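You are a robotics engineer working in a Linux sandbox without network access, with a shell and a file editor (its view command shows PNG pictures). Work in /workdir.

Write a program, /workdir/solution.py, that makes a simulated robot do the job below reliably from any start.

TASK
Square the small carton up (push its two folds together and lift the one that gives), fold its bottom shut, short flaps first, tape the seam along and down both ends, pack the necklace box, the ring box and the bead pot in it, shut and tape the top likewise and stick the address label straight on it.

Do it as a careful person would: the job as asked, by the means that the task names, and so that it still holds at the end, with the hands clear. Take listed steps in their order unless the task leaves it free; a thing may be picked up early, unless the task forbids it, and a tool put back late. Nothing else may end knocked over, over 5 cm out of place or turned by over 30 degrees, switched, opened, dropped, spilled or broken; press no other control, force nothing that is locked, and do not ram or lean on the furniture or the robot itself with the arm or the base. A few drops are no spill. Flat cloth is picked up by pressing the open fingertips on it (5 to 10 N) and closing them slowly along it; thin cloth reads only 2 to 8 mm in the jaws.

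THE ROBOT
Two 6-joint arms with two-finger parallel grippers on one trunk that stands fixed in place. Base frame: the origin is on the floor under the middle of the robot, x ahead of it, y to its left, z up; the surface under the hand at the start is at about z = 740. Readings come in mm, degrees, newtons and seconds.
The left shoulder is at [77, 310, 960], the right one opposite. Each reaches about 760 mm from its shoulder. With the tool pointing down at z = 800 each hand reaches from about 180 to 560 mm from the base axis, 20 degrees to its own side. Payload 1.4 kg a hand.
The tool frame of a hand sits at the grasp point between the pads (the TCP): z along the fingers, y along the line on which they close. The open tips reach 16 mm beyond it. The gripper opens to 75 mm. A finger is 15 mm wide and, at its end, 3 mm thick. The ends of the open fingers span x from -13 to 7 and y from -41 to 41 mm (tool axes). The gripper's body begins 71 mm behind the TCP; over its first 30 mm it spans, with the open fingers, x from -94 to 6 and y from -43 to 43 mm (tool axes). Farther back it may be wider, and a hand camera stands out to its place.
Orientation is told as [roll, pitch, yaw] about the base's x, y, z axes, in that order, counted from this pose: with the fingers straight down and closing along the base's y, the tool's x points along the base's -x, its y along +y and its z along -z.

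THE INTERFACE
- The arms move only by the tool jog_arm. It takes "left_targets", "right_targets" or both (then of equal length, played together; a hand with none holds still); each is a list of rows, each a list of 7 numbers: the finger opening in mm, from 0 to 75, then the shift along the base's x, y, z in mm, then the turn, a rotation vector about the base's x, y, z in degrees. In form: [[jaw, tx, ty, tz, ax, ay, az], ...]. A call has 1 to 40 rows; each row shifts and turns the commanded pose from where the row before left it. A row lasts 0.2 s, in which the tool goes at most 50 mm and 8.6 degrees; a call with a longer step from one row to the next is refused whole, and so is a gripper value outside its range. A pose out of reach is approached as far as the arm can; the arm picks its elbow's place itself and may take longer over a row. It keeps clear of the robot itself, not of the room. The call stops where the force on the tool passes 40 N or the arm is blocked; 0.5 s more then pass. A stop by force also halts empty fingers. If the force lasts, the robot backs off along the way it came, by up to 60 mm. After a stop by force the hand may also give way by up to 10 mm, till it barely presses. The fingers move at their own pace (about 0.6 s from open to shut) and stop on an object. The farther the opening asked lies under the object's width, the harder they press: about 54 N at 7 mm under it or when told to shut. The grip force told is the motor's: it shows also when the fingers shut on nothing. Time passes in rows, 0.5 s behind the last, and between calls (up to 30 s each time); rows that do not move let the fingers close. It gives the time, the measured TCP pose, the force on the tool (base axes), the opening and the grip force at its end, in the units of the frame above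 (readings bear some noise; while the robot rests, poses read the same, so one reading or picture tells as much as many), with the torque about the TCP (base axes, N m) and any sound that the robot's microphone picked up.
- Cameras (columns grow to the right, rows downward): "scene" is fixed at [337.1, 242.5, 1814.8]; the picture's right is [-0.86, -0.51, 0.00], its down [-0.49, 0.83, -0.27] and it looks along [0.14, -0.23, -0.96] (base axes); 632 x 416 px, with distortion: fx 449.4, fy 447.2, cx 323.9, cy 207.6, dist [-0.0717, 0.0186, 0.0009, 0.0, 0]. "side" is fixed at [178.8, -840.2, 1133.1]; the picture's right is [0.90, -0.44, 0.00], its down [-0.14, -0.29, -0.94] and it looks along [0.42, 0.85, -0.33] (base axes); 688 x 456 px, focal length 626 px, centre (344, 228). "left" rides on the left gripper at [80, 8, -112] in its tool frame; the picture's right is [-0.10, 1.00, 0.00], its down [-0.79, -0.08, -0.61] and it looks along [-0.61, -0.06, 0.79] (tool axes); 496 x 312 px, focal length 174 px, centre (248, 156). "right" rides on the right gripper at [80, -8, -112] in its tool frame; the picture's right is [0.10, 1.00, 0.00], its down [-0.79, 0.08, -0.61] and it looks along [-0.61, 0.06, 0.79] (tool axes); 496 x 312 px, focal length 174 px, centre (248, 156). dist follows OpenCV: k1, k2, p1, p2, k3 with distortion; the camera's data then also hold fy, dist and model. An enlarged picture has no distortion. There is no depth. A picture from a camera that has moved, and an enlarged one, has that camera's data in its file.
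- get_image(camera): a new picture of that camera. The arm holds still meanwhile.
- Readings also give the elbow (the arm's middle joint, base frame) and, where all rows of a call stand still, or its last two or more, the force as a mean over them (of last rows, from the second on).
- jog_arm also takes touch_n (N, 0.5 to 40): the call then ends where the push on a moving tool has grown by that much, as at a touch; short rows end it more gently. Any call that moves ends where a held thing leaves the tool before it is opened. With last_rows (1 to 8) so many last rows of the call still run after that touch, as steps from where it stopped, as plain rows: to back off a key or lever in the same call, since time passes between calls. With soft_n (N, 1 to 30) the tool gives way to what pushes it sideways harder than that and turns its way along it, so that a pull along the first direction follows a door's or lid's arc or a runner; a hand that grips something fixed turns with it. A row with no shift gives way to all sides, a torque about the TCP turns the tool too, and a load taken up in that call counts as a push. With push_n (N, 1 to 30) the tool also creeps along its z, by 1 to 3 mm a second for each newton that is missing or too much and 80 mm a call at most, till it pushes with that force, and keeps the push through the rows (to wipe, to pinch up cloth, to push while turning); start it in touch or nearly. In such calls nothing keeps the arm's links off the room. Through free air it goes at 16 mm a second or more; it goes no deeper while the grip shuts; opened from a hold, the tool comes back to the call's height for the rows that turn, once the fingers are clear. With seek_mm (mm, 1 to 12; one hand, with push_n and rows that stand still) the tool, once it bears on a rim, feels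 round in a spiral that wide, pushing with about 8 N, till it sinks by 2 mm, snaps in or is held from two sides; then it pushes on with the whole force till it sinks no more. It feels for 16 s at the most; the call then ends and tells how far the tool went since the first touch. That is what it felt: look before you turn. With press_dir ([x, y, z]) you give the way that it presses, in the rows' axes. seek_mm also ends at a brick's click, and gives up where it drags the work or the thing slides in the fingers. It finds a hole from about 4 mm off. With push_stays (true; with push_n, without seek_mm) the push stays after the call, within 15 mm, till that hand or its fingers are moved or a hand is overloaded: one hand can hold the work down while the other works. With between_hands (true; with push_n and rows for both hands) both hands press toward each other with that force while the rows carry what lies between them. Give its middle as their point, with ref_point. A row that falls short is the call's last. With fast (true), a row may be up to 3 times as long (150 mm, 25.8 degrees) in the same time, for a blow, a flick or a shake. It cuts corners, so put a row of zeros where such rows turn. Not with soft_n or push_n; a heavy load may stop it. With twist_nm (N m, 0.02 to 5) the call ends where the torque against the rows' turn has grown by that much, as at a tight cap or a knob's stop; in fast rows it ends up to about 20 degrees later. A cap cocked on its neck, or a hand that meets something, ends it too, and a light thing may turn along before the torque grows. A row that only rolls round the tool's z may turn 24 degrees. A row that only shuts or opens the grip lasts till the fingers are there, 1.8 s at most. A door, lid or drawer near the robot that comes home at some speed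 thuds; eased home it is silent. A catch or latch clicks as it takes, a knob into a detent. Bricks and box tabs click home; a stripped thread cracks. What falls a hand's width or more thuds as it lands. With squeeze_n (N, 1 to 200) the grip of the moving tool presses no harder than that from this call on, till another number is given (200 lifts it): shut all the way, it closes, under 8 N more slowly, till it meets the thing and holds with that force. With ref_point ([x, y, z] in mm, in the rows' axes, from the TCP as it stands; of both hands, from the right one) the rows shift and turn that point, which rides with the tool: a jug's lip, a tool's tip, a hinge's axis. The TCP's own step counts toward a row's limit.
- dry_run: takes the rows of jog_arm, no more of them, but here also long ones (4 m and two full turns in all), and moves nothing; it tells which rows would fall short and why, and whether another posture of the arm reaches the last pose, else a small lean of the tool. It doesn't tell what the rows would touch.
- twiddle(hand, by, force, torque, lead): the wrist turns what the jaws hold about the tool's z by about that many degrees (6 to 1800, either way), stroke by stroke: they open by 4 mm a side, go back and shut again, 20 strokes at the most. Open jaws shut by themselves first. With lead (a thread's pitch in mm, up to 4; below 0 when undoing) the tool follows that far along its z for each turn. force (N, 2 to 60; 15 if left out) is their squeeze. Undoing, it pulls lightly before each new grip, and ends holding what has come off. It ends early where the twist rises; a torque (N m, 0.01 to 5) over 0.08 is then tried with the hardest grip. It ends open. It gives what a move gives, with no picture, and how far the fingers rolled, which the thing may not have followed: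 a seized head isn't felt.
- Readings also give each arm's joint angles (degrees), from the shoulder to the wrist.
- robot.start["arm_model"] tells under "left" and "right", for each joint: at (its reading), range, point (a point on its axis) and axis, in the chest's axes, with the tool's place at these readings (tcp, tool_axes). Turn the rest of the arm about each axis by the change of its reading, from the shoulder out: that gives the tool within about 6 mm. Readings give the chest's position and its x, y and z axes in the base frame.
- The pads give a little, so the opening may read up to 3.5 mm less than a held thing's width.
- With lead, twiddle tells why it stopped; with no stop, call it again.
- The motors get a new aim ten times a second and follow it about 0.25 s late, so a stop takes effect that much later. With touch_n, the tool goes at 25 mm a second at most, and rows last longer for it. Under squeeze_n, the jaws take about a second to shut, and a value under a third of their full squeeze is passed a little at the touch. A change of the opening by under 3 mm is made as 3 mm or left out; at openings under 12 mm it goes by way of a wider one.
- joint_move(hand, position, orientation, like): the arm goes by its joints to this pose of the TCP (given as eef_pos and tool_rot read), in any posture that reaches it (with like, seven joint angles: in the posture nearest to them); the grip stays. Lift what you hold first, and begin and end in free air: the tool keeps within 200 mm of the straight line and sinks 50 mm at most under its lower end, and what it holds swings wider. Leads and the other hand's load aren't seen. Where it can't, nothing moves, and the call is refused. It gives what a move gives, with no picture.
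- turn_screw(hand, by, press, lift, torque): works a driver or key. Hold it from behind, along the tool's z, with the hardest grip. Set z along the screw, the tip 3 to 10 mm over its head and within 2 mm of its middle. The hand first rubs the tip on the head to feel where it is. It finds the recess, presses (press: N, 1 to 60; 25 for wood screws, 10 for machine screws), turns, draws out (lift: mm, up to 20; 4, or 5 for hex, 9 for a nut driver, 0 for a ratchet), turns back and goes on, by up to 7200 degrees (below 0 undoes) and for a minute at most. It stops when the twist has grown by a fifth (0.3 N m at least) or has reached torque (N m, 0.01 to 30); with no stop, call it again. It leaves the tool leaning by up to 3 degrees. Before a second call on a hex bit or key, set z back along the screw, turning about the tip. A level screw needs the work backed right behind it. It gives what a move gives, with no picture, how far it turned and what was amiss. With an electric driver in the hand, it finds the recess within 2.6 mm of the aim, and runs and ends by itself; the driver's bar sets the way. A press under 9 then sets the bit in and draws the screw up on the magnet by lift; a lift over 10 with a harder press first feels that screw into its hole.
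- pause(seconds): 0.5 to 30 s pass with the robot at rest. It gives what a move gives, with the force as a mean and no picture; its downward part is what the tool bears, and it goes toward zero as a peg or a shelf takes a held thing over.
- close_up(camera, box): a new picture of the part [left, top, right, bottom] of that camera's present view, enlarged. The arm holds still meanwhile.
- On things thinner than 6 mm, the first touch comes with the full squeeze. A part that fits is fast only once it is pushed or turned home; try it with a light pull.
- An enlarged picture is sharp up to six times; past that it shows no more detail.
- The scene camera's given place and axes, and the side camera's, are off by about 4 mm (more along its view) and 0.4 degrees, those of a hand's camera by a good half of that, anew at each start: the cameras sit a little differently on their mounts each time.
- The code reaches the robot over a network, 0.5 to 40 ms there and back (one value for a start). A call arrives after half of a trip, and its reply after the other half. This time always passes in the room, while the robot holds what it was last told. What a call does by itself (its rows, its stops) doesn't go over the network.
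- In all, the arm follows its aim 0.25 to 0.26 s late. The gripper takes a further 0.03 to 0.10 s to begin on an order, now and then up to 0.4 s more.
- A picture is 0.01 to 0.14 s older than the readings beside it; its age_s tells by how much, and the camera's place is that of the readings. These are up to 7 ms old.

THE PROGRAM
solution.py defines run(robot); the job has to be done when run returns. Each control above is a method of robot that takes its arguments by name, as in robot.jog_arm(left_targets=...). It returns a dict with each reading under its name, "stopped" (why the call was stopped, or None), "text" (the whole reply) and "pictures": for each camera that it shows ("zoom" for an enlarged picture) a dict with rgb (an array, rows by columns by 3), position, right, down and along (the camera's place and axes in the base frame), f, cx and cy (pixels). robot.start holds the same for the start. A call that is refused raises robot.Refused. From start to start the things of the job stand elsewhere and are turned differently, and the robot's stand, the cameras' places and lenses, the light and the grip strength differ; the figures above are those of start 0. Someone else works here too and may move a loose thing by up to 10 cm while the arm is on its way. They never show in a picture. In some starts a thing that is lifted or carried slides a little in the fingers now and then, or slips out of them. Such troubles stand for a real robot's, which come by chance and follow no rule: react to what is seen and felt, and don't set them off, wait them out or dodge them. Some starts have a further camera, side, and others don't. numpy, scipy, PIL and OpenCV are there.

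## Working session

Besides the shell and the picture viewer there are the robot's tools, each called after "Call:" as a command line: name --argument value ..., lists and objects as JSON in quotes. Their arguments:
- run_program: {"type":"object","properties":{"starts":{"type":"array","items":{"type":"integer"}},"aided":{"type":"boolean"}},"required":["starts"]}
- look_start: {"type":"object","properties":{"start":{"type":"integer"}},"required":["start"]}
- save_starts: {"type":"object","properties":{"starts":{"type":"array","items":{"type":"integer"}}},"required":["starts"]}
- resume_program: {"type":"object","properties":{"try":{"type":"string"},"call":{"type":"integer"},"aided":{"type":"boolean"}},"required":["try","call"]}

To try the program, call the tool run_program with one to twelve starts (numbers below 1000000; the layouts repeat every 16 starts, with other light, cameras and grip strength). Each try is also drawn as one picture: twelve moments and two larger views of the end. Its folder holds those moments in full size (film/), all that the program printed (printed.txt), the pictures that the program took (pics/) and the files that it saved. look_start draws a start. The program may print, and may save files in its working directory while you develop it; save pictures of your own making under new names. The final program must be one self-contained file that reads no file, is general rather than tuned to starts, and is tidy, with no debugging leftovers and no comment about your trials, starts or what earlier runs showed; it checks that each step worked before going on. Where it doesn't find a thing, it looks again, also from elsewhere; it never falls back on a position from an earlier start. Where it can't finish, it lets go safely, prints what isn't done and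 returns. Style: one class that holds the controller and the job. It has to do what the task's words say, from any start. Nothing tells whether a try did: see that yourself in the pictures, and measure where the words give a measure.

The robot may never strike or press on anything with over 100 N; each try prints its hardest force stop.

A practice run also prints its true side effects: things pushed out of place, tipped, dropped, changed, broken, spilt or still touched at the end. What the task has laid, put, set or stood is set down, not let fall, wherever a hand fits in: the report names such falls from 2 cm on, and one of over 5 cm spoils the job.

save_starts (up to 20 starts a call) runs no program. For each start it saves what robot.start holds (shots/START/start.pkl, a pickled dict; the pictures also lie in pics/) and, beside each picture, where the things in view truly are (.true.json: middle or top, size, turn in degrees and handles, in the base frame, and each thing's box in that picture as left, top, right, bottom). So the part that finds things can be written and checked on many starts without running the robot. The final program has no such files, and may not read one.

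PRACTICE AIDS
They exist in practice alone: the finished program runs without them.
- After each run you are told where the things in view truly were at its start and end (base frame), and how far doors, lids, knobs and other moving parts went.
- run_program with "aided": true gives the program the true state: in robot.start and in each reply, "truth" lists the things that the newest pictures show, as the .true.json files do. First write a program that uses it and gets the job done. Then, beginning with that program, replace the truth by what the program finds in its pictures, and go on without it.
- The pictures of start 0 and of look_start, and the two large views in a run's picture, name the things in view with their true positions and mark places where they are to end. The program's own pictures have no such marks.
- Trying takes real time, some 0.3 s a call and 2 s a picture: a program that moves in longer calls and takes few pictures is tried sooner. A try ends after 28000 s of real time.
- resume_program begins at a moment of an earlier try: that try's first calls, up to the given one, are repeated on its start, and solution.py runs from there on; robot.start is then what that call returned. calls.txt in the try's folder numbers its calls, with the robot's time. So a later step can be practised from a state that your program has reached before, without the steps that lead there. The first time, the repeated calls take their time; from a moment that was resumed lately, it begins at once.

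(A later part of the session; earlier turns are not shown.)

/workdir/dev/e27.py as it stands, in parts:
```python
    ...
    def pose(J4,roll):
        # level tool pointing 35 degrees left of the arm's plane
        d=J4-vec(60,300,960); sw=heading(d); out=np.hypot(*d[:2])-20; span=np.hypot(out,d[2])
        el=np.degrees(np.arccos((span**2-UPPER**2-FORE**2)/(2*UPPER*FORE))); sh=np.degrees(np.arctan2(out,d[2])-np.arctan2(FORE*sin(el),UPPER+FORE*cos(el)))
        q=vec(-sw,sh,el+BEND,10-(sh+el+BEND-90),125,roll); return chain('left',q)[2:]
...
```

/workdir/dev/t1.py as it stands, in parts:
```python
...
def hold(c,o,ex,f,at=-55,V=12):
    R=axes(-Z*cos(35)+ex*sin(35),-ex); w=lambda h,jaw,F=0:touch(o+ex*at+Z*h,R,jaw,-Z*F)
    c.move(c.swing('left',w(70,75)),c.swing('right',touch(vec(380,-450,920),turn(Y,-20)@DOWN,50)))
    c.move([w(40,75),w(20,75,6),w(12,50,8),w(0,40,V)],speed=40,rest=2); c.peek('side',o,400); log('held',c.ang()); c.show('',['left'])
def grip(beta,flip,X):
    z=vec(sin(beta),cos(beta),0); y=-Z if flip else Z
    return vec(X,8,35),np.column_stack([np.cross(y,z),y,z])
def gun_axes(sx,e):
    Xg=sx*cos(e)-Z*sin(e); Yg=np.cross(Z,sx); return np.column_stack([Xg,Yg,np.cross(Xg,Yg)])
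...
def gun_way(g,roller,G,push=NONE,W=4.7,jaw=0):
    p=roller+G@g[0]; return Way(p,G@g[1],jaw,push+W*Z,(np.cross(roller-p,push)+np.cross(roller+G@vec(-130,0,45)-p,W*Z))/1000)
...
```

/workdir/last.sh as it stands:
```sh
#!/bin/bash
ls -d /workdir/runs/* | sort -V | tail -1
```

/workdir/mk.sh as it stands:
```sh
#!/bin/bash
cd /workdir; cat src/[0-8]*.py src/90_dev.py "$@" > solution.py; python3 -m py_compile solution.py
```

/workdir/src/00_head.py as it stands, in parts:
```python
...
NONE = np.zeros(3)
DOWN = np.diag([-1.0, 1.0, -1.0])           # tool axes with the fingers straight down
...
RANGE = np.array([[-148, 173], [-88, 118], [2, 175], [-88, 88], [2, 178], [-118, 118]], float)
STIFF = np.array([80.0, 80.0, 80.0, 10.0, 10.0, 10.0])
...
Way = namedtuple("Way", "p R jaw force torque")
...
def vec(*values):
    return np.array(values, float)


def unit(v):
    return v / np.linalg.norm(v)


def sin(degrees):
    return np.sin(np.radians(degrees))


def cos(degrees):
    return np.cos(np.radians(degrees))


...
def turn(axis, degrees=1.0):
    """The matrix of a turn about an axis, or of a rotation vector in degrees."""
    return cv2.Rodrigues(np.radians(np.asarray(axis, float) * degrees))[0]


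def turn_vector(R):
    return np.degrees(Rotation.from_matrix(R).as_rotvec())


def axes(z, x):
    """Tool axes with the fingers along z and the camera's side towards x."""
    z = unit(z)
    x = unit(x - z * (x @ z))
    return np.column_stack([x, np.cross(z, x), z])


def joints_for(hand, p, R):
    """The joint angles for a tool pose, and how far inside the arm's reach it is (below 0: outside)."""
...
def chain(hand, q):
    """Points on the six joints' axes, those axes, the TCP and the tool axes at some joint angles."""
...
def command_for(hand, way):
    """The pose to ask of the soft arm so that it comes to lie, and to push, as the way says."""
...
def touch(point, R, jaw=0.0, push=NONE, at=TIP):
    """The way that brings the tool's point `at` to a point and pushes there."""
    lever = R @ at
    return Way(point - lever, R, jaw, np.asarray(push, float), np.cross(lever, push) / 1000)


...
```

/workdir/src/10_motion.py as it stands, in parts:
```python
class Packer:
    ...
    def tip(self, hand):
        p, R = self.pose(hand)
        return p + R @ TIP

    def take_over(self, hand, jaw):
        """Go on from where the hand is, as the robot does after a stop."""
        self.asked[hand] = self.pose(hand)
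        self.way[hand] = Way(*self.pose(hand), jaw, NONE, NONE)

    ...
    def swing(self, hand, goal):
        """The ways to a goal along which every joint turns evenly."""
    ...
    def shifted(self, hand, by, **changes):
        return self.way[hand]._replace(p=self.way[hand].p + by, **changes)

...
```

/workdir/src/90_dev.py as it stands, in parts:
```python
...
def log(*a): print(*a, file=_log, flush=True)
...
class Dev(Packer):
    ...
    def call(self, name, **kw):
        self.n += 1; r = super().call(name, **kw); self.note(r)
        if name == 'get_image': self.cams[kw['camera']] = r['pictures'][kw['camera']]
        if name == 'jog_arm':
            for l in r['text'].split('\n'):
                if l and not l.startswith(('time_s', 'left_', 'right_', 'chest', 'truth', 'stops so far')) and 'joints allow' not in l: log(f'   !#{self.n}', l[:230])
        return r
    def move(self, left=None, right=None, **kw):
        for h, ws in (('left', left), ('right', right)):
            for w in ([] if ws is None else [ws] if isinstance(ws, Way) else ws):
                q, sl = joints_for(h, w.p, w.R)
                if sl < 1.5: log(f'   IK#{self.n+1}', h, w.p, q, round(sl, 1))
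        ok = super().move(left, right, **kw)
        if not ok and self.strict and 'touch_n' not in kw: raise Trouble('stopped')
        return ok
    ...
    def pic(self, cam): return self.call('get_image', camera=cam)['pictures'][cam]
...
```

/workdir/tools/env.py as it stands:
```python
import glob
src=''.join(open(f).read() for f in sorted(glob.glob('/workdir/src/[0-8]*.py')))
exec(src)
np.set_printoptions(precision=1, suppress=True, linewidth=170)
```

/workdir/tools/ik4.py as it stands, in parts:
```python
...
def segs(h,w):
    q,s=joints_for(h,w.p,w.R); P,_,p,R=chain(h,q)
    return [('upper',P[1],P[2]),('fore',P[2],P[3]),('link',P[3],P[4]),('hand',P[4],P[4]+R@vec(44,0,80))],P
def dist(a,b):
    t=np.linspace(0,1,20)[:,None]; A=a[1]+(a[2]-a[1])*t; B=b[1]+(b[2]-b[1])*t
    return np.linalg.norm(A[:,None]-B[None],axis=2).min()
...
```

View /workdir/view/a.png

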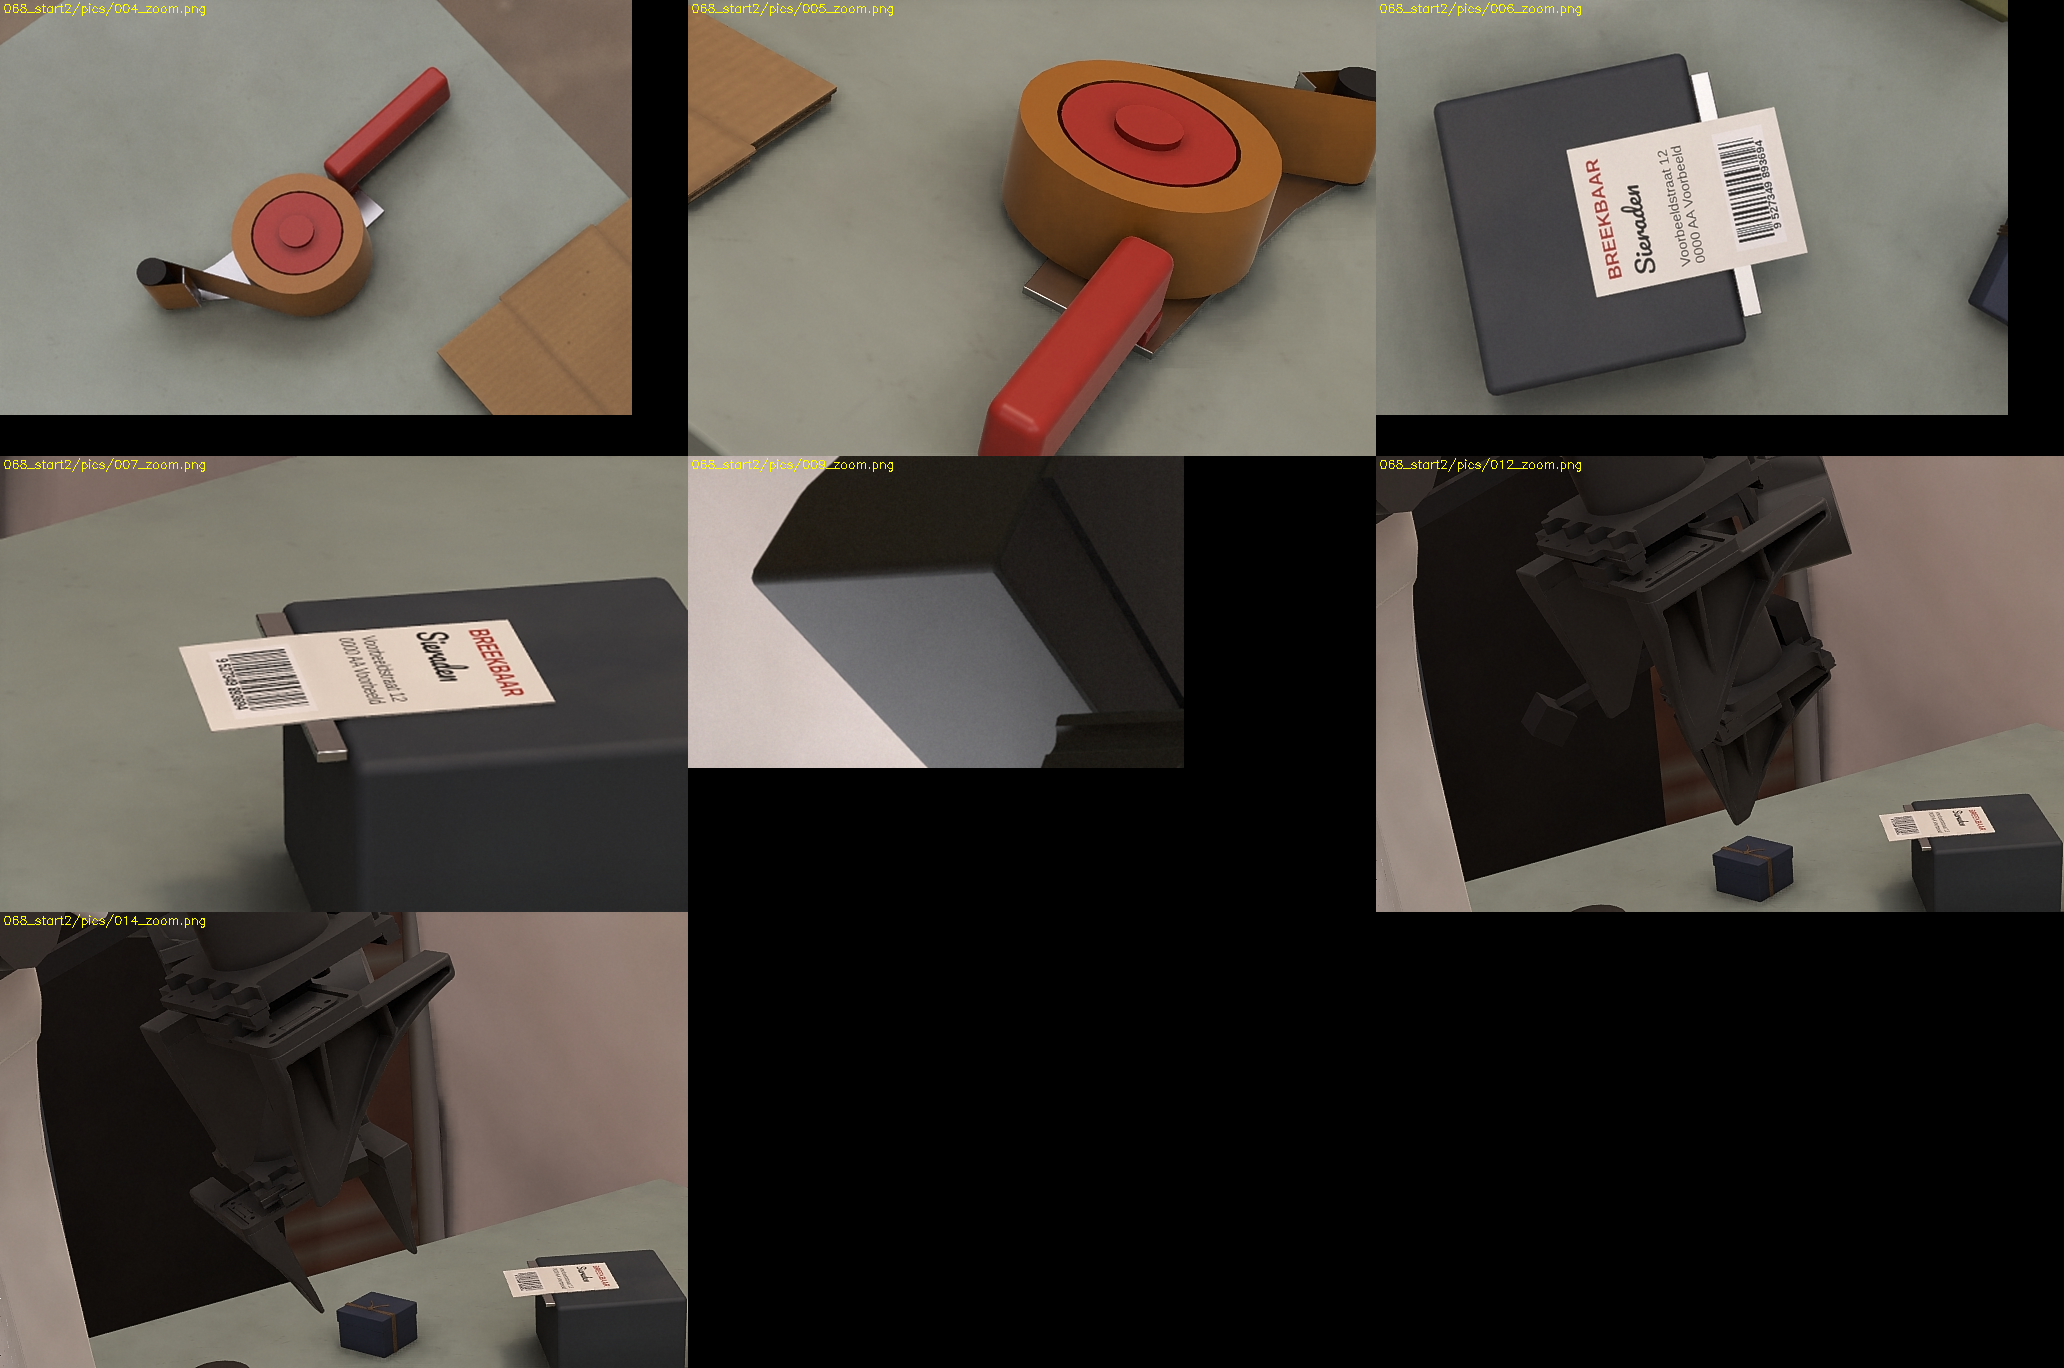

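```bash
cd /workdir; cat > tools/tapeik.py <<'EOF'
exec(open('tools/ik4.py').read().split("if __name__")[0]); exec(open('dev/t1.py').read())
import itertools
def hand_points(jaw):
    pts=[]
    for s in (1,-1):
        for x0,x1,z,t in ((7,-8,16,3),(7,-25,-5,7),(7,-60,-35,15),(7,-100,-52,24)):
            pts+=[(x,s*(jaw/2+t),z) for x in np.linspace(x0,x1,3)]
        pts+=[(x,s*43,z) for x in (6,-44,-94) for z in (-71,-101)]+[(x,s*30,z) for x in (-14,-74) for z in (-130,-166,-195)]
    return np.array(pts+[(80+a,b,-112+c) for a in (-12,12) for b in (-20,20) for c in (-12,12)]+[(40,0,-115)],float)
def box_dist(P,o,R,half): 
    d=np.abs((P-o)@R)-half; return np.where((d>0).any(1),np.linalg.norm(np.maximum(d,0),axis=1),d.max(1)).min()
def gun_clear(P,roller,G):
    return min(box_dist(P,roller+G@vec(*c),G,vec(*h)) for c,h in (((-30,0,15),(43,29,30)),((-111,0,53),(52,30,52)),((-228,0,35),(60,25,14))))
def full(h,w):
    q,s=joints_for(h,w.p,w.R); P,H,p,_=chain(h,q); t=np.cross(H,p-P)@w.force/1000+H@w.torque; qc=q+np.degrees(t/STIFF)
    s=min(s,(qc-RANGE[:,0]).min(),(RANGE[:,1]-qc).min()); Pc,_,pc,Rc=chain(h,qc)
    for J in (P,Pc):
        for k in (3,4): s=min(s,(J[k][0]-np.interp(J[k][2],[860,900,940,1000],[212,186,122,90]))/2)
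    return s,np.linalg.norm(pc-w.p),np.linalg.norm(turn_vector(Rc@w.R.T))
def cmd(h,w): return Way(*command_for(h,w),0,0,0)
def gun_poses(o,ex,g):
    t=lambda al,z,e,F:(o+ex*al+Z*z,gun_axes(ex,e),F)
    return [t(115,-55,88,-5*ex),t(115,5,88,-3*ex),t(60,12,88,-8*Z),t(0,12,70,-9*Z),t(-60,12,50,-9*Z),t(-103,12,36,-6*Z),t(-115,-16,36,6*ex),t(-115,-55,36,6*ex),t(-115,-55,55,5*ex),t(-145,-55,55,NONE)]
if __name__=='__main__':
  for beta in (15,30,0):
   g=grip(beta,1,-190)
   for z in (847,915):
    print('beta',beta,'z',z)
    for yaw in (-60,-50,-40):
      ex=vec(cos(yaw),sin(yaw),0)
      for x in (410,440,470):
        print('  ',yaw,x,[(y,round(min(S:=[full('right',gun_way(g,r,G,F))[0] for r,G,F in gun_poses(vec(x,y,z),ex,g)])),int(np.argmin(S))) for y in (-60,-100,-140,-180,-220)])
EOF
python3 tools/tapeik.py
```

```text
beta 15 z 847
   -60 410 [(-60, 14, 7), (-100, 14, 6), (-140, 13, 6), (-180, 12, 6), (-220, 11, 6)]
   -60 440 [(-60, 22, 6), (-100, 23, 6), (-140, 25, 6), (-180, 24, 6), (-220, 23, 7)]
   -60 470 [(-60, 26, 6), (-100, 27, 6), (-140, 29, 6), (-180, 31, 6), (-220, 29, 8)]
   -50 410 [(-60, -1, 7), (-100, -1, 7), (-140, -1, 7), (-180, -1, 6), (-220, -2, 7)]
   -50 440 [(-60, 13, 6), (-100, 12, 7), (-140, 11, 7), (-180, 10, 7), (-220, 8, 7)]
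   -50 470 [(-60, 25, 7), (-100, 24, 7), (-140, 23, 7), (-180, 21, 7), (-220, 18, 7)]
   -40 410 [(-60, -12, 7), (-100, -12, 7), (-140, -12, 7), (-180, -12, 7), (-220, -12, 7)]
   -40 440 [(-60, 3, 7), (-100, 2, 7), (-140, 1, 7), (-180, 0, 7), (-220, -2, 7)]
   -40 470 [(-60, 14, 7), (-100, 13, 7), (-140, 12, 7), (-180, 10, 7), (-220, 5, 7)]
beta 15 z 915
   -60 410 [(-60, 14, 7), (-100, 14, 6), (-140, 13, 6), (-180, 12, 6), (-220, 11, 6)]
   -60 440 [(-60, 22, 6), (-100, 23, 6), (-140, 25, 6), (-180, 24, 6), (-220, 23, 7)]
   -60 470 [(-60, 26, 6), (-100, 27, 6), (-140, 29, 6), (-180, 31, 6), (-220, 34, 6)]
   -50 410 [(-60, 0, 6), (-100, 0, 6), (-140, 0, 7), (-180, -1, 6), (-220, -2, 6)]
   -50 440 [(-60, 13, 6), (-100, 12, 6), (-140, 11, 6), (-180, 10, 7), (-220, 9, 6)]
   -50 470 [(-60, 25, 6), (-100, 24, 6), (-140, 23, 6), (-180, 22, 6), (-220, 20, 6)]
   -40 410 [(-60, -9, 6), (-100, -9, 6), (-140, -9, 6), (-180, -10, 6), (-220, -10, 6)]
   -40 440 [(-60, 3, 6), (-100, 2, 6), (-140, 2, 6), (-180, 0, 6), (-220, -1, 7)]
   -40 470 [(-60, 15, 6), (-100, 14, 6), (-140, 13, 6), (-180, 11, 6), (-220, 9, 6)]
beta 30 z 847
   -60 410 [(-60, 10, 6), (-100, 11, 6), (-140, 11, 6), (-180, 12, 6), (-220, 13, 6)]
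   -60 440 [(-60, 12, 6), (-100, 13, 6), (-140, 14, 6), (-180, 16, 6), (-220, 17, 6)]
   -60 470 [(-60, 15, 6), (-100, 16, 6), (-140, 18, 6), (-180, 19, 6), (-220, 21, 6)]
   -50 410 [(-60, 2, 6), (-100, 2, 6), (-140, 2, 6), (-180, 1, 6), (-220, 1, 6)]
   -50 440 [(-60, 15, 6), (-100, 15, 6), (-140, 14, 6), (-180, 13, 7), (-220, 12, 6)]
   -50 470 [(-60, 21, 6), (-100, 22, 6), (-140, 24, 6), (-180, 25, 6), (-220, 24, 7)]
   -40 410 [(-60, -10, 6), (-100, -10, 6), (-140, -10, 6), (-180, -11, 6), (-220, -11, 6)]
   -40 440 [(-60, 2, 6), (-100, 2, 7), (-140, 1, 6), (-180, 1, 6), (-220, 0, 7)]
   -40 470 [(-60, 15, 7), (-100, 14, 6), (-140, 13, 6), (-180, 12, 7), (-220, 10, 6)]
beta 30 z 915
   -60 410 [(-60, 10, 6), (-100, 11, 6), (-140, 11, 6), (-180, 12, 6), (-220, 13, 6)]
   -60 440 [(-60, 12, 6), (-100, 13, 6), (-140, 14, 6), (-180, 16, 6), (-220, 17, 6)]
   -60 470 [(-60, 15, 6), (-100, 16, 6), (-140, 18, 6), (-180, 19, 6), (-220, 21, 6)]
   -50 410 [(-60, 2, 6), (-100, 2, 6), (-140, 2, 6), (-180, 1, 6), (-220, 1, 6)]
   -50 440 [(-60, 15, 6), (-100, 15, 6), (-140, 14, 6), (-180, 13, 6), (-220, 12, 7)]
   -50 470 [(-60, 21, 6), (-100, 22, 6), (-140, 24, 6), (-180, 25, 1), (-220, 20, 1)]
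   -40 410 [(-60, -10, 7), (-100, -10, 6), (-140, -10, 6), (-180, -11, 6), (-220, -11, 6)]
   -40 440 [(-60, 2, 6), (-100, 2, 6), (-140, 1, 6), (-180, 1, 6), (-220, 0, 7)]
   -40 470 [(-60, 15, 6), (-100, 14, 6), (-140, 13, 6), (-180, 10, 1), (-220, 4, 1)]
beta 0 z 847
   -60 410 [(-60, 3, 7), (-100, 2, 7), (-140, 1, 7), (-180, 0, 7), (-220, -2, 7)]
   -60 440 [(-60, 15, 7), (-100, 14, 7), (-140, 10, 7), (-180, 5, 7), (-220, -1, 7)]
   -60 470 [(-60, 23, 7), (-100, 17, 7), (-140, 11, 7), (-180, 6, 7), (-220, 0, 7)]
   -50 410 [(-60, -8, 7), (-100, -8, 7), (-140, -9, 7), (-180, -10, 7), (-220, -12, 7)]
   -50 440 [(-60, 4, 7), (-100, 3, 7), (-140, 1, 7), (-180, -5, 7), (-220, -11, 7)]
   -50 470 [(-60, 13, 7), (-100, 7, 7), (-140, 2, 7), (-180, -4, 7), (-220, -10, 7)]
   -40 410 [(-60, -15, 7), (-100, -15, 7), (-140, -16, 7), (-180, -17, 7), (-220, -28, 7)]
   -40 440 [(-60, -3, 7), (-100, -4, 7), (-140, -9, 7), (-180, -16, 7), (-220, -26, 7)]
   -40 470 [(-60, 3, 7), (-100, -2, 7), (-140, -8, 7), (-180, -15, 7), (-220, -24, 7)]
beta 0 z 915
   -60 410 [(-60, 14, 6), (-100, 13, 6), (-140, 13, 7), (-180, 12, 6), (-220, 10, 6)]
   -60 440 [(-60, 27, 6), (-100, 26, 6), (-140, 25, 6), (-180, 23, 6), (-220, 21, 6)]
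   -60 470 [(-60, 35, 7), (-100, 31, 7), (-140, 27, 7), (-180, 24, 7), (-220, 22, 7)]
   -50 410 [(-60, 3, 7), (-100, 3, 6), (-140, 2, 7), (-180, 1, 7), (-220, 0, 6)]
   -50 440 [(-60, 15, 6), (-100, 14, 6), (-140, 13, 6), (-180, 12, 6), (-220, 10, 6)]
   -50 470 [(-60, 28, 6), (-100, 25, 7), (-140, 22, 7), (-180, 20, 7), (-220, 14, 7)]
   -40 410 [(-60, -3, 7), (-100, -4, 6), (-140, -5, 6), (-180, -6, 6), (-220, -7, 6)]
   -40 440 [(-60, 8, 7), (-100, 7, 6), (-140, 6, 6), (-180, 4, 6), (-220, 1, 6)]
   -40 470 [(-60, 20, 6), (-100, 18, 6), (-140, 16, 7), (-180, 10, 7), (-220, 3, 7)]
```

```bash
cd /workdir; cat > tools/tapeik2.py <<'EOF'
exec(open('tools/tapeik.py').read().split("if __name__")[0])
g=grip(15,1,-190)
def world(w): return w.p+hand_points(w.jaw)@w.R.T
def arm_pts(h,w):
    P=chain(h,joints_for(h,w.p,w.R)[0])[0]; t=np.linspace(0,1,8)[:,None]; return np.vstack([P[i]+(P[i+1]-P[i])*t for i in (2,3)])
def Rl(ex,tilt,lean,spin=0):
    f=np.cross(Z,ex); return turn(ex,-lean)@turn(f,-tilt)@turn(Z,spin)@axes(-Z,-ex)
for z in (847,915):
  for x,y,yaw in ((440,-60,-55),(440,-100,-55),(440,-140,-55),(450,-100,-50),(430,-100,-62),(460,-165,-55)):
    o=vec(x,y,z); ex=vec(cos(yaw),sin(yaw),0); f=np.cross(Z,ex); GP=gun_poses(o,ex,g); RW=[gun_way(g,*k) for k in GP]; RC=[cmd('right',w) for w in RW]
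    out=[]
    for tilt in (15,22,30,38):
        W=[touch(o+ex*10+Z*h,Rl(ex,tilt,0),40,-Z*V+ex*H) for h,V,H in ((70,0,0),(0,15,2),(0,15,0))]; F=[full('left',w) for w in W]
        if min(k[0] for k in F)>3: out.append((tilt,round(min(k[0] for k in F)),round(F[2][1]),round(F[2][2]),round(min(gap(cmd('left',W[2]),r) for r in RC[:3])),round(min(gun_clear(world(W[2]),*k[:2]) for k in GP[:3]))))
    print(z,x,y,yaw,'hold(tilt,slack,lag,deg,gap,clear)',out[:2])
    best=[]
    for al,tilt,lean,spin in itertools.product((-20,10,40),(5,12,20,28,36),(10,20,30),(-45,0,45)):
        w=touch(o+ex*al+f*52,Rl(ex,tilt,lean,spin),0,-Z*15-ex*2.5); s,lag,deg=full('left',w); s=min(s,full('left',touch(o+ex*al+f*52+Z*25,w.R))[0])
        if s<3: continue
        cl=min(min(gun_clear(world(w),*k[:2]),gun_clear(arm_pts('left',w),*k[:2])-35) for k in GP[2:])
        if cl<12: continue
        gp=min(min(gap(cmd('left',w),r) for r in RC[2:]),min(gap(w,r) for r in RW[2:]))
        if gp>140: best.append((round(lag),round(deg),al,tilt,lean,spin,round(s),round(cl),round(gp)))
    print('     side(lag,deg,al,tilt,lean,spin,slack,clear,gap)',sorted(best)[:3])
EOF
python3 - <<'EOF'
exec(open('/workdir/tools/env.py').read())
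ex=X;f=Y;R=turn(ex,-20)@turn(f,-20)@axes(-Z,-ex);print(R[:,2])
EOF
python3 tools/tapeik2.py
```

```text
[ 0.3 -0.3 -0.9]Traceback (most recent call last):
  File "/workdir/tools/tapeik2.py", line 1, in <module>
    exec(open('tools/tapeik.py').read().split("if __name__")[0])
    ~~~~^^^^^^^^^^^^^^^^^^^^^^^^^^^^^^^^^^^^^^^^^^^^^^^^^^^^^^^^
  File "<string>", line 1
    exec(open('tools/ik4.py').read().split("
                                           ^
SyntaxError: unterminated string literal (detected at line 1)
```

```bash
cd /workdir; sed -i '1s/.*/exec(open("tools\/tapeik.py").read().rsplit("if __name__",1)[0])/' tools/tapeik2.py; python3 tools/tapeik2.py
```

```text
847 440 -60 -55 hold(tilt,slack,lag,deg,gap,clear) [(22, 5, 80, 13, 146, 6), (30, 23, 95, 17, 178, 9)]
     side(lag,deg,al,tilt,lean,spin,slack,clear,gap) []
847 440 -100 -55 hold(tilt,slack,lag,deg,gap,clear) [(30, 10, 100, 17, 179, 9), (38, 28, 116, 20, 212, 17)]
     side(lag,deg,al,tilt,lean,spin,slack,clear,gap) []
847 440 -140 -55 hold(tilt,slack,lag,deg,gap,clear) [(38, 15, 121, 21, 214, 17)]
     side(lag,deg,al,tilt,lean,spin,slack,clear,gap) []
847 450 -100 -50 hold(tilt,slack,lag,deg,gap,clear) [(30, 8, 101, 17, 180, 9), (38, 26, 117, 20, 214, 17)]
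     side(lag,deg,al,tilt,lean,spin,slack,clear,gap) [(108, 19, -20, 36, 30, 0, 28, 18, 158)]
847 430 -100 -62 hold(tilt,slack,lag,deg,gap,clear) [(30, 13, 98, 17, 177, 9), (38, 30, 113, 20, 210, 17)]
     side(lag,deg,al,tilt,lean,spin,slack,clear,gap) []
847 460 -165 -55 hold(tilt,slack,lag,deg,gap,clear) []
     side(lag,deg,al,tilt,lean,spin,slack,clear,gap) []
915 440 -60 -55 hold(tilt,slack,lag,deg,gap,clear) [(30, 7, 90, 17, 170, 9), (38, 24, 106, 20, 203, 17)]
     side(lag,deg,al,tilt,lean,spin,slack,clear,gap) []
915 440 -100 -55 hold(tilt,slack,lag,deg,gap,clear) [(38, 13, 111, 20, 204, 17)]
     side(lag,deg,al,tilt,lean,spin,slack,clear,gap) []
915 440 -140 -55 hold(tilt,slack,lag,deg,gap,clear) []
     side(lag,deg,al,tilt,lean,spin,slack,clear,gap) []
915 450 -100 -50 hold(tilt,slack,lag,deg,gap,clear) [(38, 10, 112, 20, 206, 17)]
     side(lag,deg,al,tilt,lean,spin,slack,clear,gap) []
915 430 -100 -62 hold(tilt,slack,lag,deg,gap,clear) [(38, 14, 108, 20, 202, 17)]
     side(lag,deg,al,tilt,lean,spin,slack,clear,gap) []
915 460 -165 -55 hold(tilt,slack,lag,deg,gap,clear) []
     side(lag,deg,al,tilt,lean,spin,slack,clear,gap) []
```

```bash
cd /workdir; cat > dev/e29.py <<'EOF'
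def run(robot):
    c=Dev(robot); c.strict=False; c.move(right=c.swing('right',touch(vec(330,-560,980),turn(Y,-20)@DOWN,75)))
    for P,tilt,lean,both in ((vec(400,10,740),8,0,0),(vec(480,-100,752),30,0,0),(vec(480,-100,752),48,0,0),(vec(480,-100,752),30,30,0),(vec(480,-100,752),30,0,1)):
        ex=unit((P-vec(60,300,0))*vec(1,1,0)); f=np.cross(Z,ex); R=turn(ex,-lean)@turn(f,-tilt)@axes(-Z,-ex)
        c.move(c.shifted('left',Z*60)); c.move(c.swing('left',touch(P+Z*60,R))); c.move(touch(P+Z*8,R)); c.move(touch(P,R,0,-Z*8),speed=40)
        for V in range(10,34):
            w=touch(P,R,0,-Z*V); p,Rc=command_for('left',w); ok=c.move(w,speed=80,rest=1)
            if not ok: break
            q=joints_for('left',p,Rc)[0]; m=c.pose('left'); last=f"V={V} F={c.read['left_ft_force']} lag={np.linalg.norm(p-m[0]):.0f} deg={np.linalg.norm(turn_vector(Rc@m[1].T)):.1f} dq={q-joints_for('left',*m)[0]}"
        log(tilt,lean,last)
        if both:
            c.move(touch(P,R,0,-Z*4),speed=40)
            for k in range(2):
                r=c.call('jog_arm',left_targets=[[0,0,0,0,0,0,0]]*25,push_n=24,press_dir=[0,0,-1],push_stays=True); log(r['left_ft_force'],c.tip('left'),r['stopped'])
            r=c.call('jog_arm',right_targets=[[75,0,0,2,0,0,0]]*10); log(r['left_ft_force'],c.tip('left'),r['stopped']); c.take_over('left',0); return
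        c.move(touch(P,R),speed=80)
EOF
./mk.sh dev/e29.py
```

```text
(no output)
```

Call:
run_program --starts '[2]' --aided true

```text
start 2: the program ran to its end; ended at 117 s after 93 calls; force stops 0; side effects: order carton left is still touched; picture: runs/069_start2/film.png
truly, at the start (base frame, mm): small carton middle [438.0, -122.0, 742.0], turned -90.0 degrees; necklace box middle [497.0, 101.0, 753.0], turned 110.0 degrees; small carton inside top [394.0, -122.0, 813.0], turned -90.0 degrees; ring box middle [560.0, 265.0, 758.0], turned 19.0 degrees; bead pot middle [370.0, 194.0, 767.0], turned -110.0 degrees; address label middle [660.0, 131.0, 815.0], turned -120.0 degrees; small carton left bottom flap middle [356.0, -91.0, 748.0], turned to 0.0 degrees (shut 90.0, open 0.0); small carton front bottom flap middle [352.0, -122.0, 742.0], turned to 0.0 degrees (shut 90.0, open 0.0); small carton left wall middle [439.0, -92.0, 748.0], turned to 2.0 degrees (shut 90.0, open 0.0); small carton back bottom flap middle [351.0, -261.0, 751.0], turned to 0.0 degrees (shut 90.0, open 0.0); small carton right bottom flap middle [355.0, -292.0, 744.0], turned to -0.0 degrees (shut 90.0, open 0.0); small carton back wall middle [437.0, -262.0, 751.0], turned to 178.0 degrees (shut 90.0, open 0.0); small carton left top flap middle [521.0, -93.0, 748.0], turned to 0.0 degrees (shut 90.0, open 0.0); small carton right wall middle [437.0, -293.0, 744.0], turned to 2.0 degrees (shut 90.0, open 0.0); small carton front top flap middle [525.0, -123.0, 742.0], turned to 0.0 degrees (shut 90.0, open 0.0); small carton back top flap middle [524.0, -263.0, 751.0], turned to 0.0 degrees (shut 90.0, open 0.0)
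truly, at the end (base frame, mm): small carton middle [477.0, -159.0, 742.0], turned -93.0 degrees; necklace box middle [497.0, 101.0, 753.0], turned 110.0 degrees; small carton inside top [433.0, -156.0, 813.0], turned -93.0 degrees; ring box middle [560.0, 265.0, 758.0], turned 19.0 degrees; bead pot middle [370.0, 194.0, 767.0], turned -110.0 degrees; address label middle [660.0, 131.0, 815.0], turned -120.0 degrees; small carton left wall middle [479.0, -128.0, 748.0], turned to 2.0 degrees (shut 90.0, open 0.0); small carton left top flap middle [561.0, -133.0, 748.0], turned to 0.0 degrees (shut 90.0, open 0.0); small carton front top flap middle [563.0, -164.0, 742.0], turned to 0.0 degrees (shut 90.0, open 0.0); small carton left bottom flap middle [397.0, -124.0, 748.0], turned to 0.0 degrees (shut 90.0, open 0.0); small carton front bottom flap middle [391.0, -153.0, 742.0], turned to 0.0 degrees (shut 90.0, open 0.0); small carton back wall middle [469.0, -298.0, 751.0], turned to 178.0 degrees (shut 90.0, open 0.0); small carton back top flap middle [555.0, -303.0, 751.0], turned to 0.0 degrees (shut 90.0, open 0.0); small carton right wall middle [467.0, -328.0, 744.0], turned to 2.0 degrees (shut 90.0, open 0.0); small carton back bottom flap middle [383.0, -293.0, 751.0], turned to 0.0 degrees (shut 90.0, open 0.0); small carton right top flap middle [549.0, -333.0, 744.0], turned to -0.0 degrees (shut 90.0, open 0.0)
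truly, parts that move: small carton left bottom flap turns from 90 (shut) to 0 (open) degrees: 0 at the start, 0 to 0 on the way, 0 at the end; small carton front bottom flap turns from 90 (shut) to 0 (open) degrees: 0 at the start, 0 to 0 on the way, 0 at the end; small carton left wall turns from 90 (shut) to 0 (open) degrees: 2 at the start, 2 to 2 on the way, 2 at the end; small carton back bottom flap turns from 90 (shut) to 0 (open) degrees: 0 at the start, 0 to 0 on the way, 0 at the end; small carton right bottom flap turns from 90 (shut) to 0 (open) degrees: -0 at the start, -0 to -0 on the way, -0 at the end; small carton back wall turns from 90 (shut) to 0 (open) degrees: 178 at the start, 178 to 178 on the way, 178 at the end; small carton left top flap turns from 90 (shut) to 0 (open) degrees: 0 at the start, 0 to 0 on the way, 0 at the end; small carton right wall turns from 90 (shut) to 0 (open) degrees: 2 at the start, 2 to 2 on the way, 2 at the end
```

```bash
cd /workdir; cat $(./last.sh)/log.txt | cut -c1-300
```

```text
   IK#2 left [ 257.4  465.8 1069. ] [-33.9   7.4  76.1  95.9  91.1 -33.8] -7.9
   IK#3 left [ 318.9  437.4 1040.6] [-23.3  13.1  75.9  89.4  90.9 -29. ] -1.4
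8 0 V=33 F=[1.0, -1.2, 31.7] lag=97 deg=11.2 dq=[ 0.   9.2  4.6 -2.6 -0.1  0.1]
   !#45 stopped in row 2 (left hand): the arm was blocked (hand on something outside); the commanded pose is now the measured one
30 0 V=19 F=[-0.4, 0.5, 19.4] lag=130 deg=20.3 dq=[ 0.1  7.7  4.   8.6 -0.3  0.2]
   !#56 stopped in row 2 (left hand): the arm was blocked (hand on something outside); the commanded pose is now the measured one
48 0 V=14 F=[-3.5, 3.3, 21.6] lag=123 deg=18.5 dq=[-0.2  6.6  3.6  8.3 -0.6  0. ]
   !#73 stopped in row 2 (left hand): the arm was blocked (hand on something outside); the commanded pose is now the measured one
30 30 V=20 F=[-0.9, 0.7, 23.5] lag=130 deg=18.9 dq=[ 0.4  6.4  7.4  2.3 11.  -1.5]
   !#89 stopped in row 2 (left hand): the arm was blocked (hand on something outside); the commanded pose is now the measured one
30 0 V=19 F=[-1.0, 1.1, 22.5] lag=126 deg=19.3 dq=[-0.7  7.   5.1  6.9 -3.4 -0.7]
[-4.8, 4.8, 20.2] [ 497.3 -113.6  749.6] None
[-5.3, 4.9, 22.2] [ 510.7 -126.1  749.1] None
[-6.5, 4.7, 22.5] [ 512.3 -127.5  748.9] None
```

```bash
cd /workdir; cat > tools/tapeik3.py <<'EOF'
exec(open("tools/tapeik2.py").read().split("for z in (847")[0])
def gaps(L,R): return sorted((round(dist(x,y)),x[0],y[0]) for x in segs('left',L)[0] for y in segs('right',R)[0])[:2]
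for tag,o,yaw in (('ok 051',vec(408,-178,915),-46),('fail 066',vec(472,-185,847),-53)):
    ex=vec(cos(yaw),sin(yaw),0); f=np.cross(Z,ex); RL=axes(turn(Z,-30)@(-Z*cos(48)+ex*sin(48)),-Z); u=touch(o+ex*10+f*52,RL,0,-Z*11)
    print(tag,full('left',u),[round(gun_clear(world(u),*k[:2])) for k in gun_poses(o,ex,g)])
    for k in gun_poses(o,ex,g)[4:]+[(o-ex*52+Z*12,gun_axes(ex,36),-Z*6)]:
        w=gun_way(g,*k); print('   ',gaps(cmd('left',u),cmd('right',w)),gaps(u,w))
EOF
python3 tools/tapeik3.py
```

```text
ok 051 (np.float64(26.30694655676146), np.float64(94.17353179205068), np.float64(16.617330568879503)) [83, 83, 37, -14, 4, 21, 40, 33, 19, 29]
    [(180, 'fore', 'hand'), (189, 'link', 'hand')] [(177, 'fore', 'hand'), (182, 'link', 'hand')]
    [(174, 'fore', 'hand'), (208, 'upper', 'hand')] [(182, 'fore', 'hand'), (220, 'link', 'hand')]
    [(184, 'fore', 'hand'), (222, 'link', 'hand')] [(192, 'fore', 'hand'), (226, 'upper', 'hand')]
    [(197, 'fore', 'hand'), (228, 'link', 'hand')] [(212, 'fore', 'hand'), (244, 'upper', 'hand')]
    [(179, 'fore', 'hand'), (192, 'link', 'hand')] [(191, 'fore', 'hand'), (206, 'link', 'hand')]
    [(171, 'fore', 'hand'), (209, 'link', 'hand')] [(191, 'fore', 'hand'), (219, 'link', 'hand')]
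    [(175, 'fore', 'hand'), (196, 'link', 'hand')] [(182, 'fore', 'hand'), (197, 'link', 'hand')]
fail 066 (np.float64(0.5382342796639819), np.float64(97.61854486574248), np.float64(15.967085464218327)) [83, 83, 37, -14, 4, 21, 40, 33, 19, 29]
    [(160, 'fore', 'hand'), (186, 'link', 'hand')] [(153, 'fore', 'hand'), (175, 'link', 'hand')]
    [(131, 'fore', 'hand'), (152, 'upper', 'hand')] [(134, 'fore', 'hand'), (157, 'upper', 'hand')]
    [(138, 'fore', 'hand'), (163, 'upper', 'hand')] [(139, 'fore', 'hand'), (154, 'upper', 'hand')]
    [(147, 'fore', 'hand'), (168, 'upper', 'hand')] [(158, 'fore', 'hand'), (169, 'upper', 'hand')]
    [(147, 'fore', 'hand'), (183, 'link', 'hand')] [(154, 'fore', 'hand'), (197, 'upper', 'hand')]
    [(129, 'fore', 'hand'), (160, 'upper', 'hand')] [(146, 'fore', 'hand'), (174, 'upper', 'hand')]
    [(144, 'fore', 'hand'), (191, 'link', 'hand')] [(148, 'fore', 'hand'), (192, 'link', 'hand')]
```

```bash
cd /workdir; cat > tools/tapeik4.py <<'EOF'
exec(open("tools/tapeik2.py").read().split("for z in (847")[0])
import sys
from scipy.optimize import minimize
def margins(v,z):
    x,y,yaw,tilt,al,t2,lean,spin,A=v; o=vec(x,y,z); ex=vec(cos(yaw),sin(yaw),0); f=np.cross(Z,ex); GP=gun_poses(o,ex,g); RW=[gun_way(g,*k) for k in GP]; RC=[cmd('right',w) for w in RW]
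    m={'R':min(full('right',w)[0] for w in RW)/10}
    W=[touch(o+ex*A+Z*h,Rl(ex,tilt,0),40,-Z*V+ex*H) for h,V,H in ((70,0,0),(0,15,2),(0,15,0))]; F=[full('left',w) for w in W]
    m['Hs']=min(k[0] for k in F)/10; m['Hlag']=(130-F[2][1])/20; m['Hgap']=(min(gap(cmd('left',W[2]),r) for r in RC[:3])-148)/20; m['Hcl']=min(gun_clear(world(W[2]),*k[:2]) for k in GP[:3])/10
    w=touch(o+ex*al+f*52,Rl(ex,t2,lean,spin),0,-Z*14-ex*2.5); s,lag,deg=full('left',w); m['Ss']=min(s,full('left',touch(o+ex*al+f*52+Z*25,w.R))[0])/10; m['Slag']=(130-lag)/20
    m['Scl']=min(min(gun_clear(world(w),*k[:2]),gun_clear(arm_pts('left',w),*k[:2])-35) for k in GP[2:])/14
    m['Sgap']=(min(min(gap(cmd('left',w),r) for r in RC[2:]),min(gap(w,r) for r in RW[2:]))-148)/20
    return m
if __name__=='__main__':
  z=int(sys.argv[1]); sc=np.array([20,20,5,5,20,8,8,20,10.]); rng=np.random.default_rng(0)
  def cost(u):
    v=u*sc; m=np.array(list(margins(v,z).values())); return np.log(np.exp(-4*m).sum())/4+max(0,abs(v[4])-40)*.05+abs(v[8]-10)*.03
  r=minimize(cost,vec(460,-80,-46,32,-10,30,26,0,10)/sc,method='Nelder-Mead',options=dict(maxfev=900,initial_simplex=vec(460,-80,-46,32,-10,30,26,0,10)/sc+np.vstack([np.zeros(9),np.eye(9)])))
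  print(z,r.x*sc,{k:round(v,2) for k,v in margins(r.x*sc,z).items()})
EOF
python3 tools/tapeik4.py 847 & python3 tools/tapeik4.py 915; wait
```

```text
847 [489.7  25.6 -20.7  33.6 -31.3   9.1  55.  -39.6   7.7] {'R': np.float64(1.53), 'Hs': np.float64(3.8), 'Hlag': np.float64(1.53), 'Hgap': np.float64(2.55), 'Hcl': np.float64(1.46), 'Ss': np.float64(2.22), 'Slag': np.float64(2.87), 'Scl': np.float64(1.64), 'Sgap': np.float64(3.65)}
915 [485.7  37.5 -31.7  36.  -26.1  52.5  80.  -30.2   9.9] {'R': np.float64(1.82), 'Hs': np.float64(3.05), 'Hlag': np.float64(1.5), 'Hgap': np.float64(2.48), 'Hcl': np.float64(1.55), 'Ss': np.float64(2.36), 'Slag': np.float64(2.92), 'Scl': np.float64(1.71), 'Sgap': np.float64(1.99)}
```

```bash
cd /workdir; python3 - <<'EOF'
s=open('tools/tapeik4.py').read()
s=s.replace("+abs(v[8]-10)*.03","+abs(v[8]-10)*.03+max(0,v[1]+float(sys.argv[2])+(v[0]-440)*.8)*.1+max(0,v[6]-42)*.1").replace("460,-80,-46,32,-10,30,26,0,10","455,-110,-46,34,-20,30,32,-10,10")
open('tools/tapeik4.py','w').write(s)
EOF
for k in 80 115; do python3 tools/tapeik4.py 847 $k & python3 tools/tapeik4.py 915 $k; wait; done | sed 's/np.float64//g'
```

```text
915 [447.2 -85.7 -46.2  37.  -30.7  37.2  42.   11.3  10. ] {'R': (1.11), 'Hs': (1.32), 'Hlag': (1.08), 'Hgap': (2.71), 'Hcl': (1.64), 'Ss': (3.26), 'Slag': (1.95), 'Scl': (1.49), 'Sgap': (1.44)}
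847 [447.5 -86.  -48.6  33.1 -26.9  37.1  42.    9.7  10. ] {'R': (1.36), 'Hs': (2.0), 'Hlag': (1.23), 'Hgap': (2.26), 'Hcl': (1.19), 'Ss': (3.52), 'Slag': (1.82), 'Scl': (1.6), 'Sgap': (1.48)}
847 [ 435.1 -111.1  -51.6   33.7  -30.1   36.5   42.    12.5   10. ] {'R': (1.19), 'Hs': (1.71), 'Hlag': (1.09), 'Hgap': (2.4), 'Hcl': (1.27), 'Ss': (3.02), 'Slag': (1.79), 'Scl': (1.5), 'Sgap': (1.43)}
915 [ 433.9 -110.1  -50.5   38.1  -36.    36.8   41.9   14.5   10. ] {'R': (1.01), 'Hs': (1.2), 'Hlag': (0.9), 'Hgap': (2.94), 'Hcl': (1.76), 'Ss': (2.67), 'Slag': (1.98), 'Scl': (1.35), 'Sgap': (1.16)}
```

```bash
cd /workdir; cat > dev/e30.py <<'EOF'
def run(robot):
    c=Dev(robot); c.strict=False
    c.move(c.swing('left',touch(vec(250,420,1020),turn(Y,-20)@DOWN,75)),c.swing('right',touch(vec(250,-480,1020),turn(Y,-20)@DOWN,75))); c.pic('scene')
    t=c.truth['address label']; l=vec(*t['centre']); out=[]
    for hand,P,R in (('left',l+vec(-130,0,90),axes(vec(.5,-.1,-1),-X)),('left',l+vec(-140,20,60),axes(vec(1,-.2,-.6),-Y)),('left',l+vec(-140,20,60),axes(vec(1,-.2,-.6),Y)),('right',vec(470,-90,900),axes(vec(1,.9,-.6),-Z))):
        if hand=='right': c.move(c.swing('left',touch(vec(250,420,1020),turn(Y,-20)@DOWN,75)))
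        c.move(**{hand:c.swing(hand,touch(P,R,75))},rest=1); out.append(c.pic(hand))
    pickle.dump((t,out,c.cams['scene']),open('hc.pkl','wb'))
EOF
./mk.sh dev/e30.py
```

```text
(no output)
```

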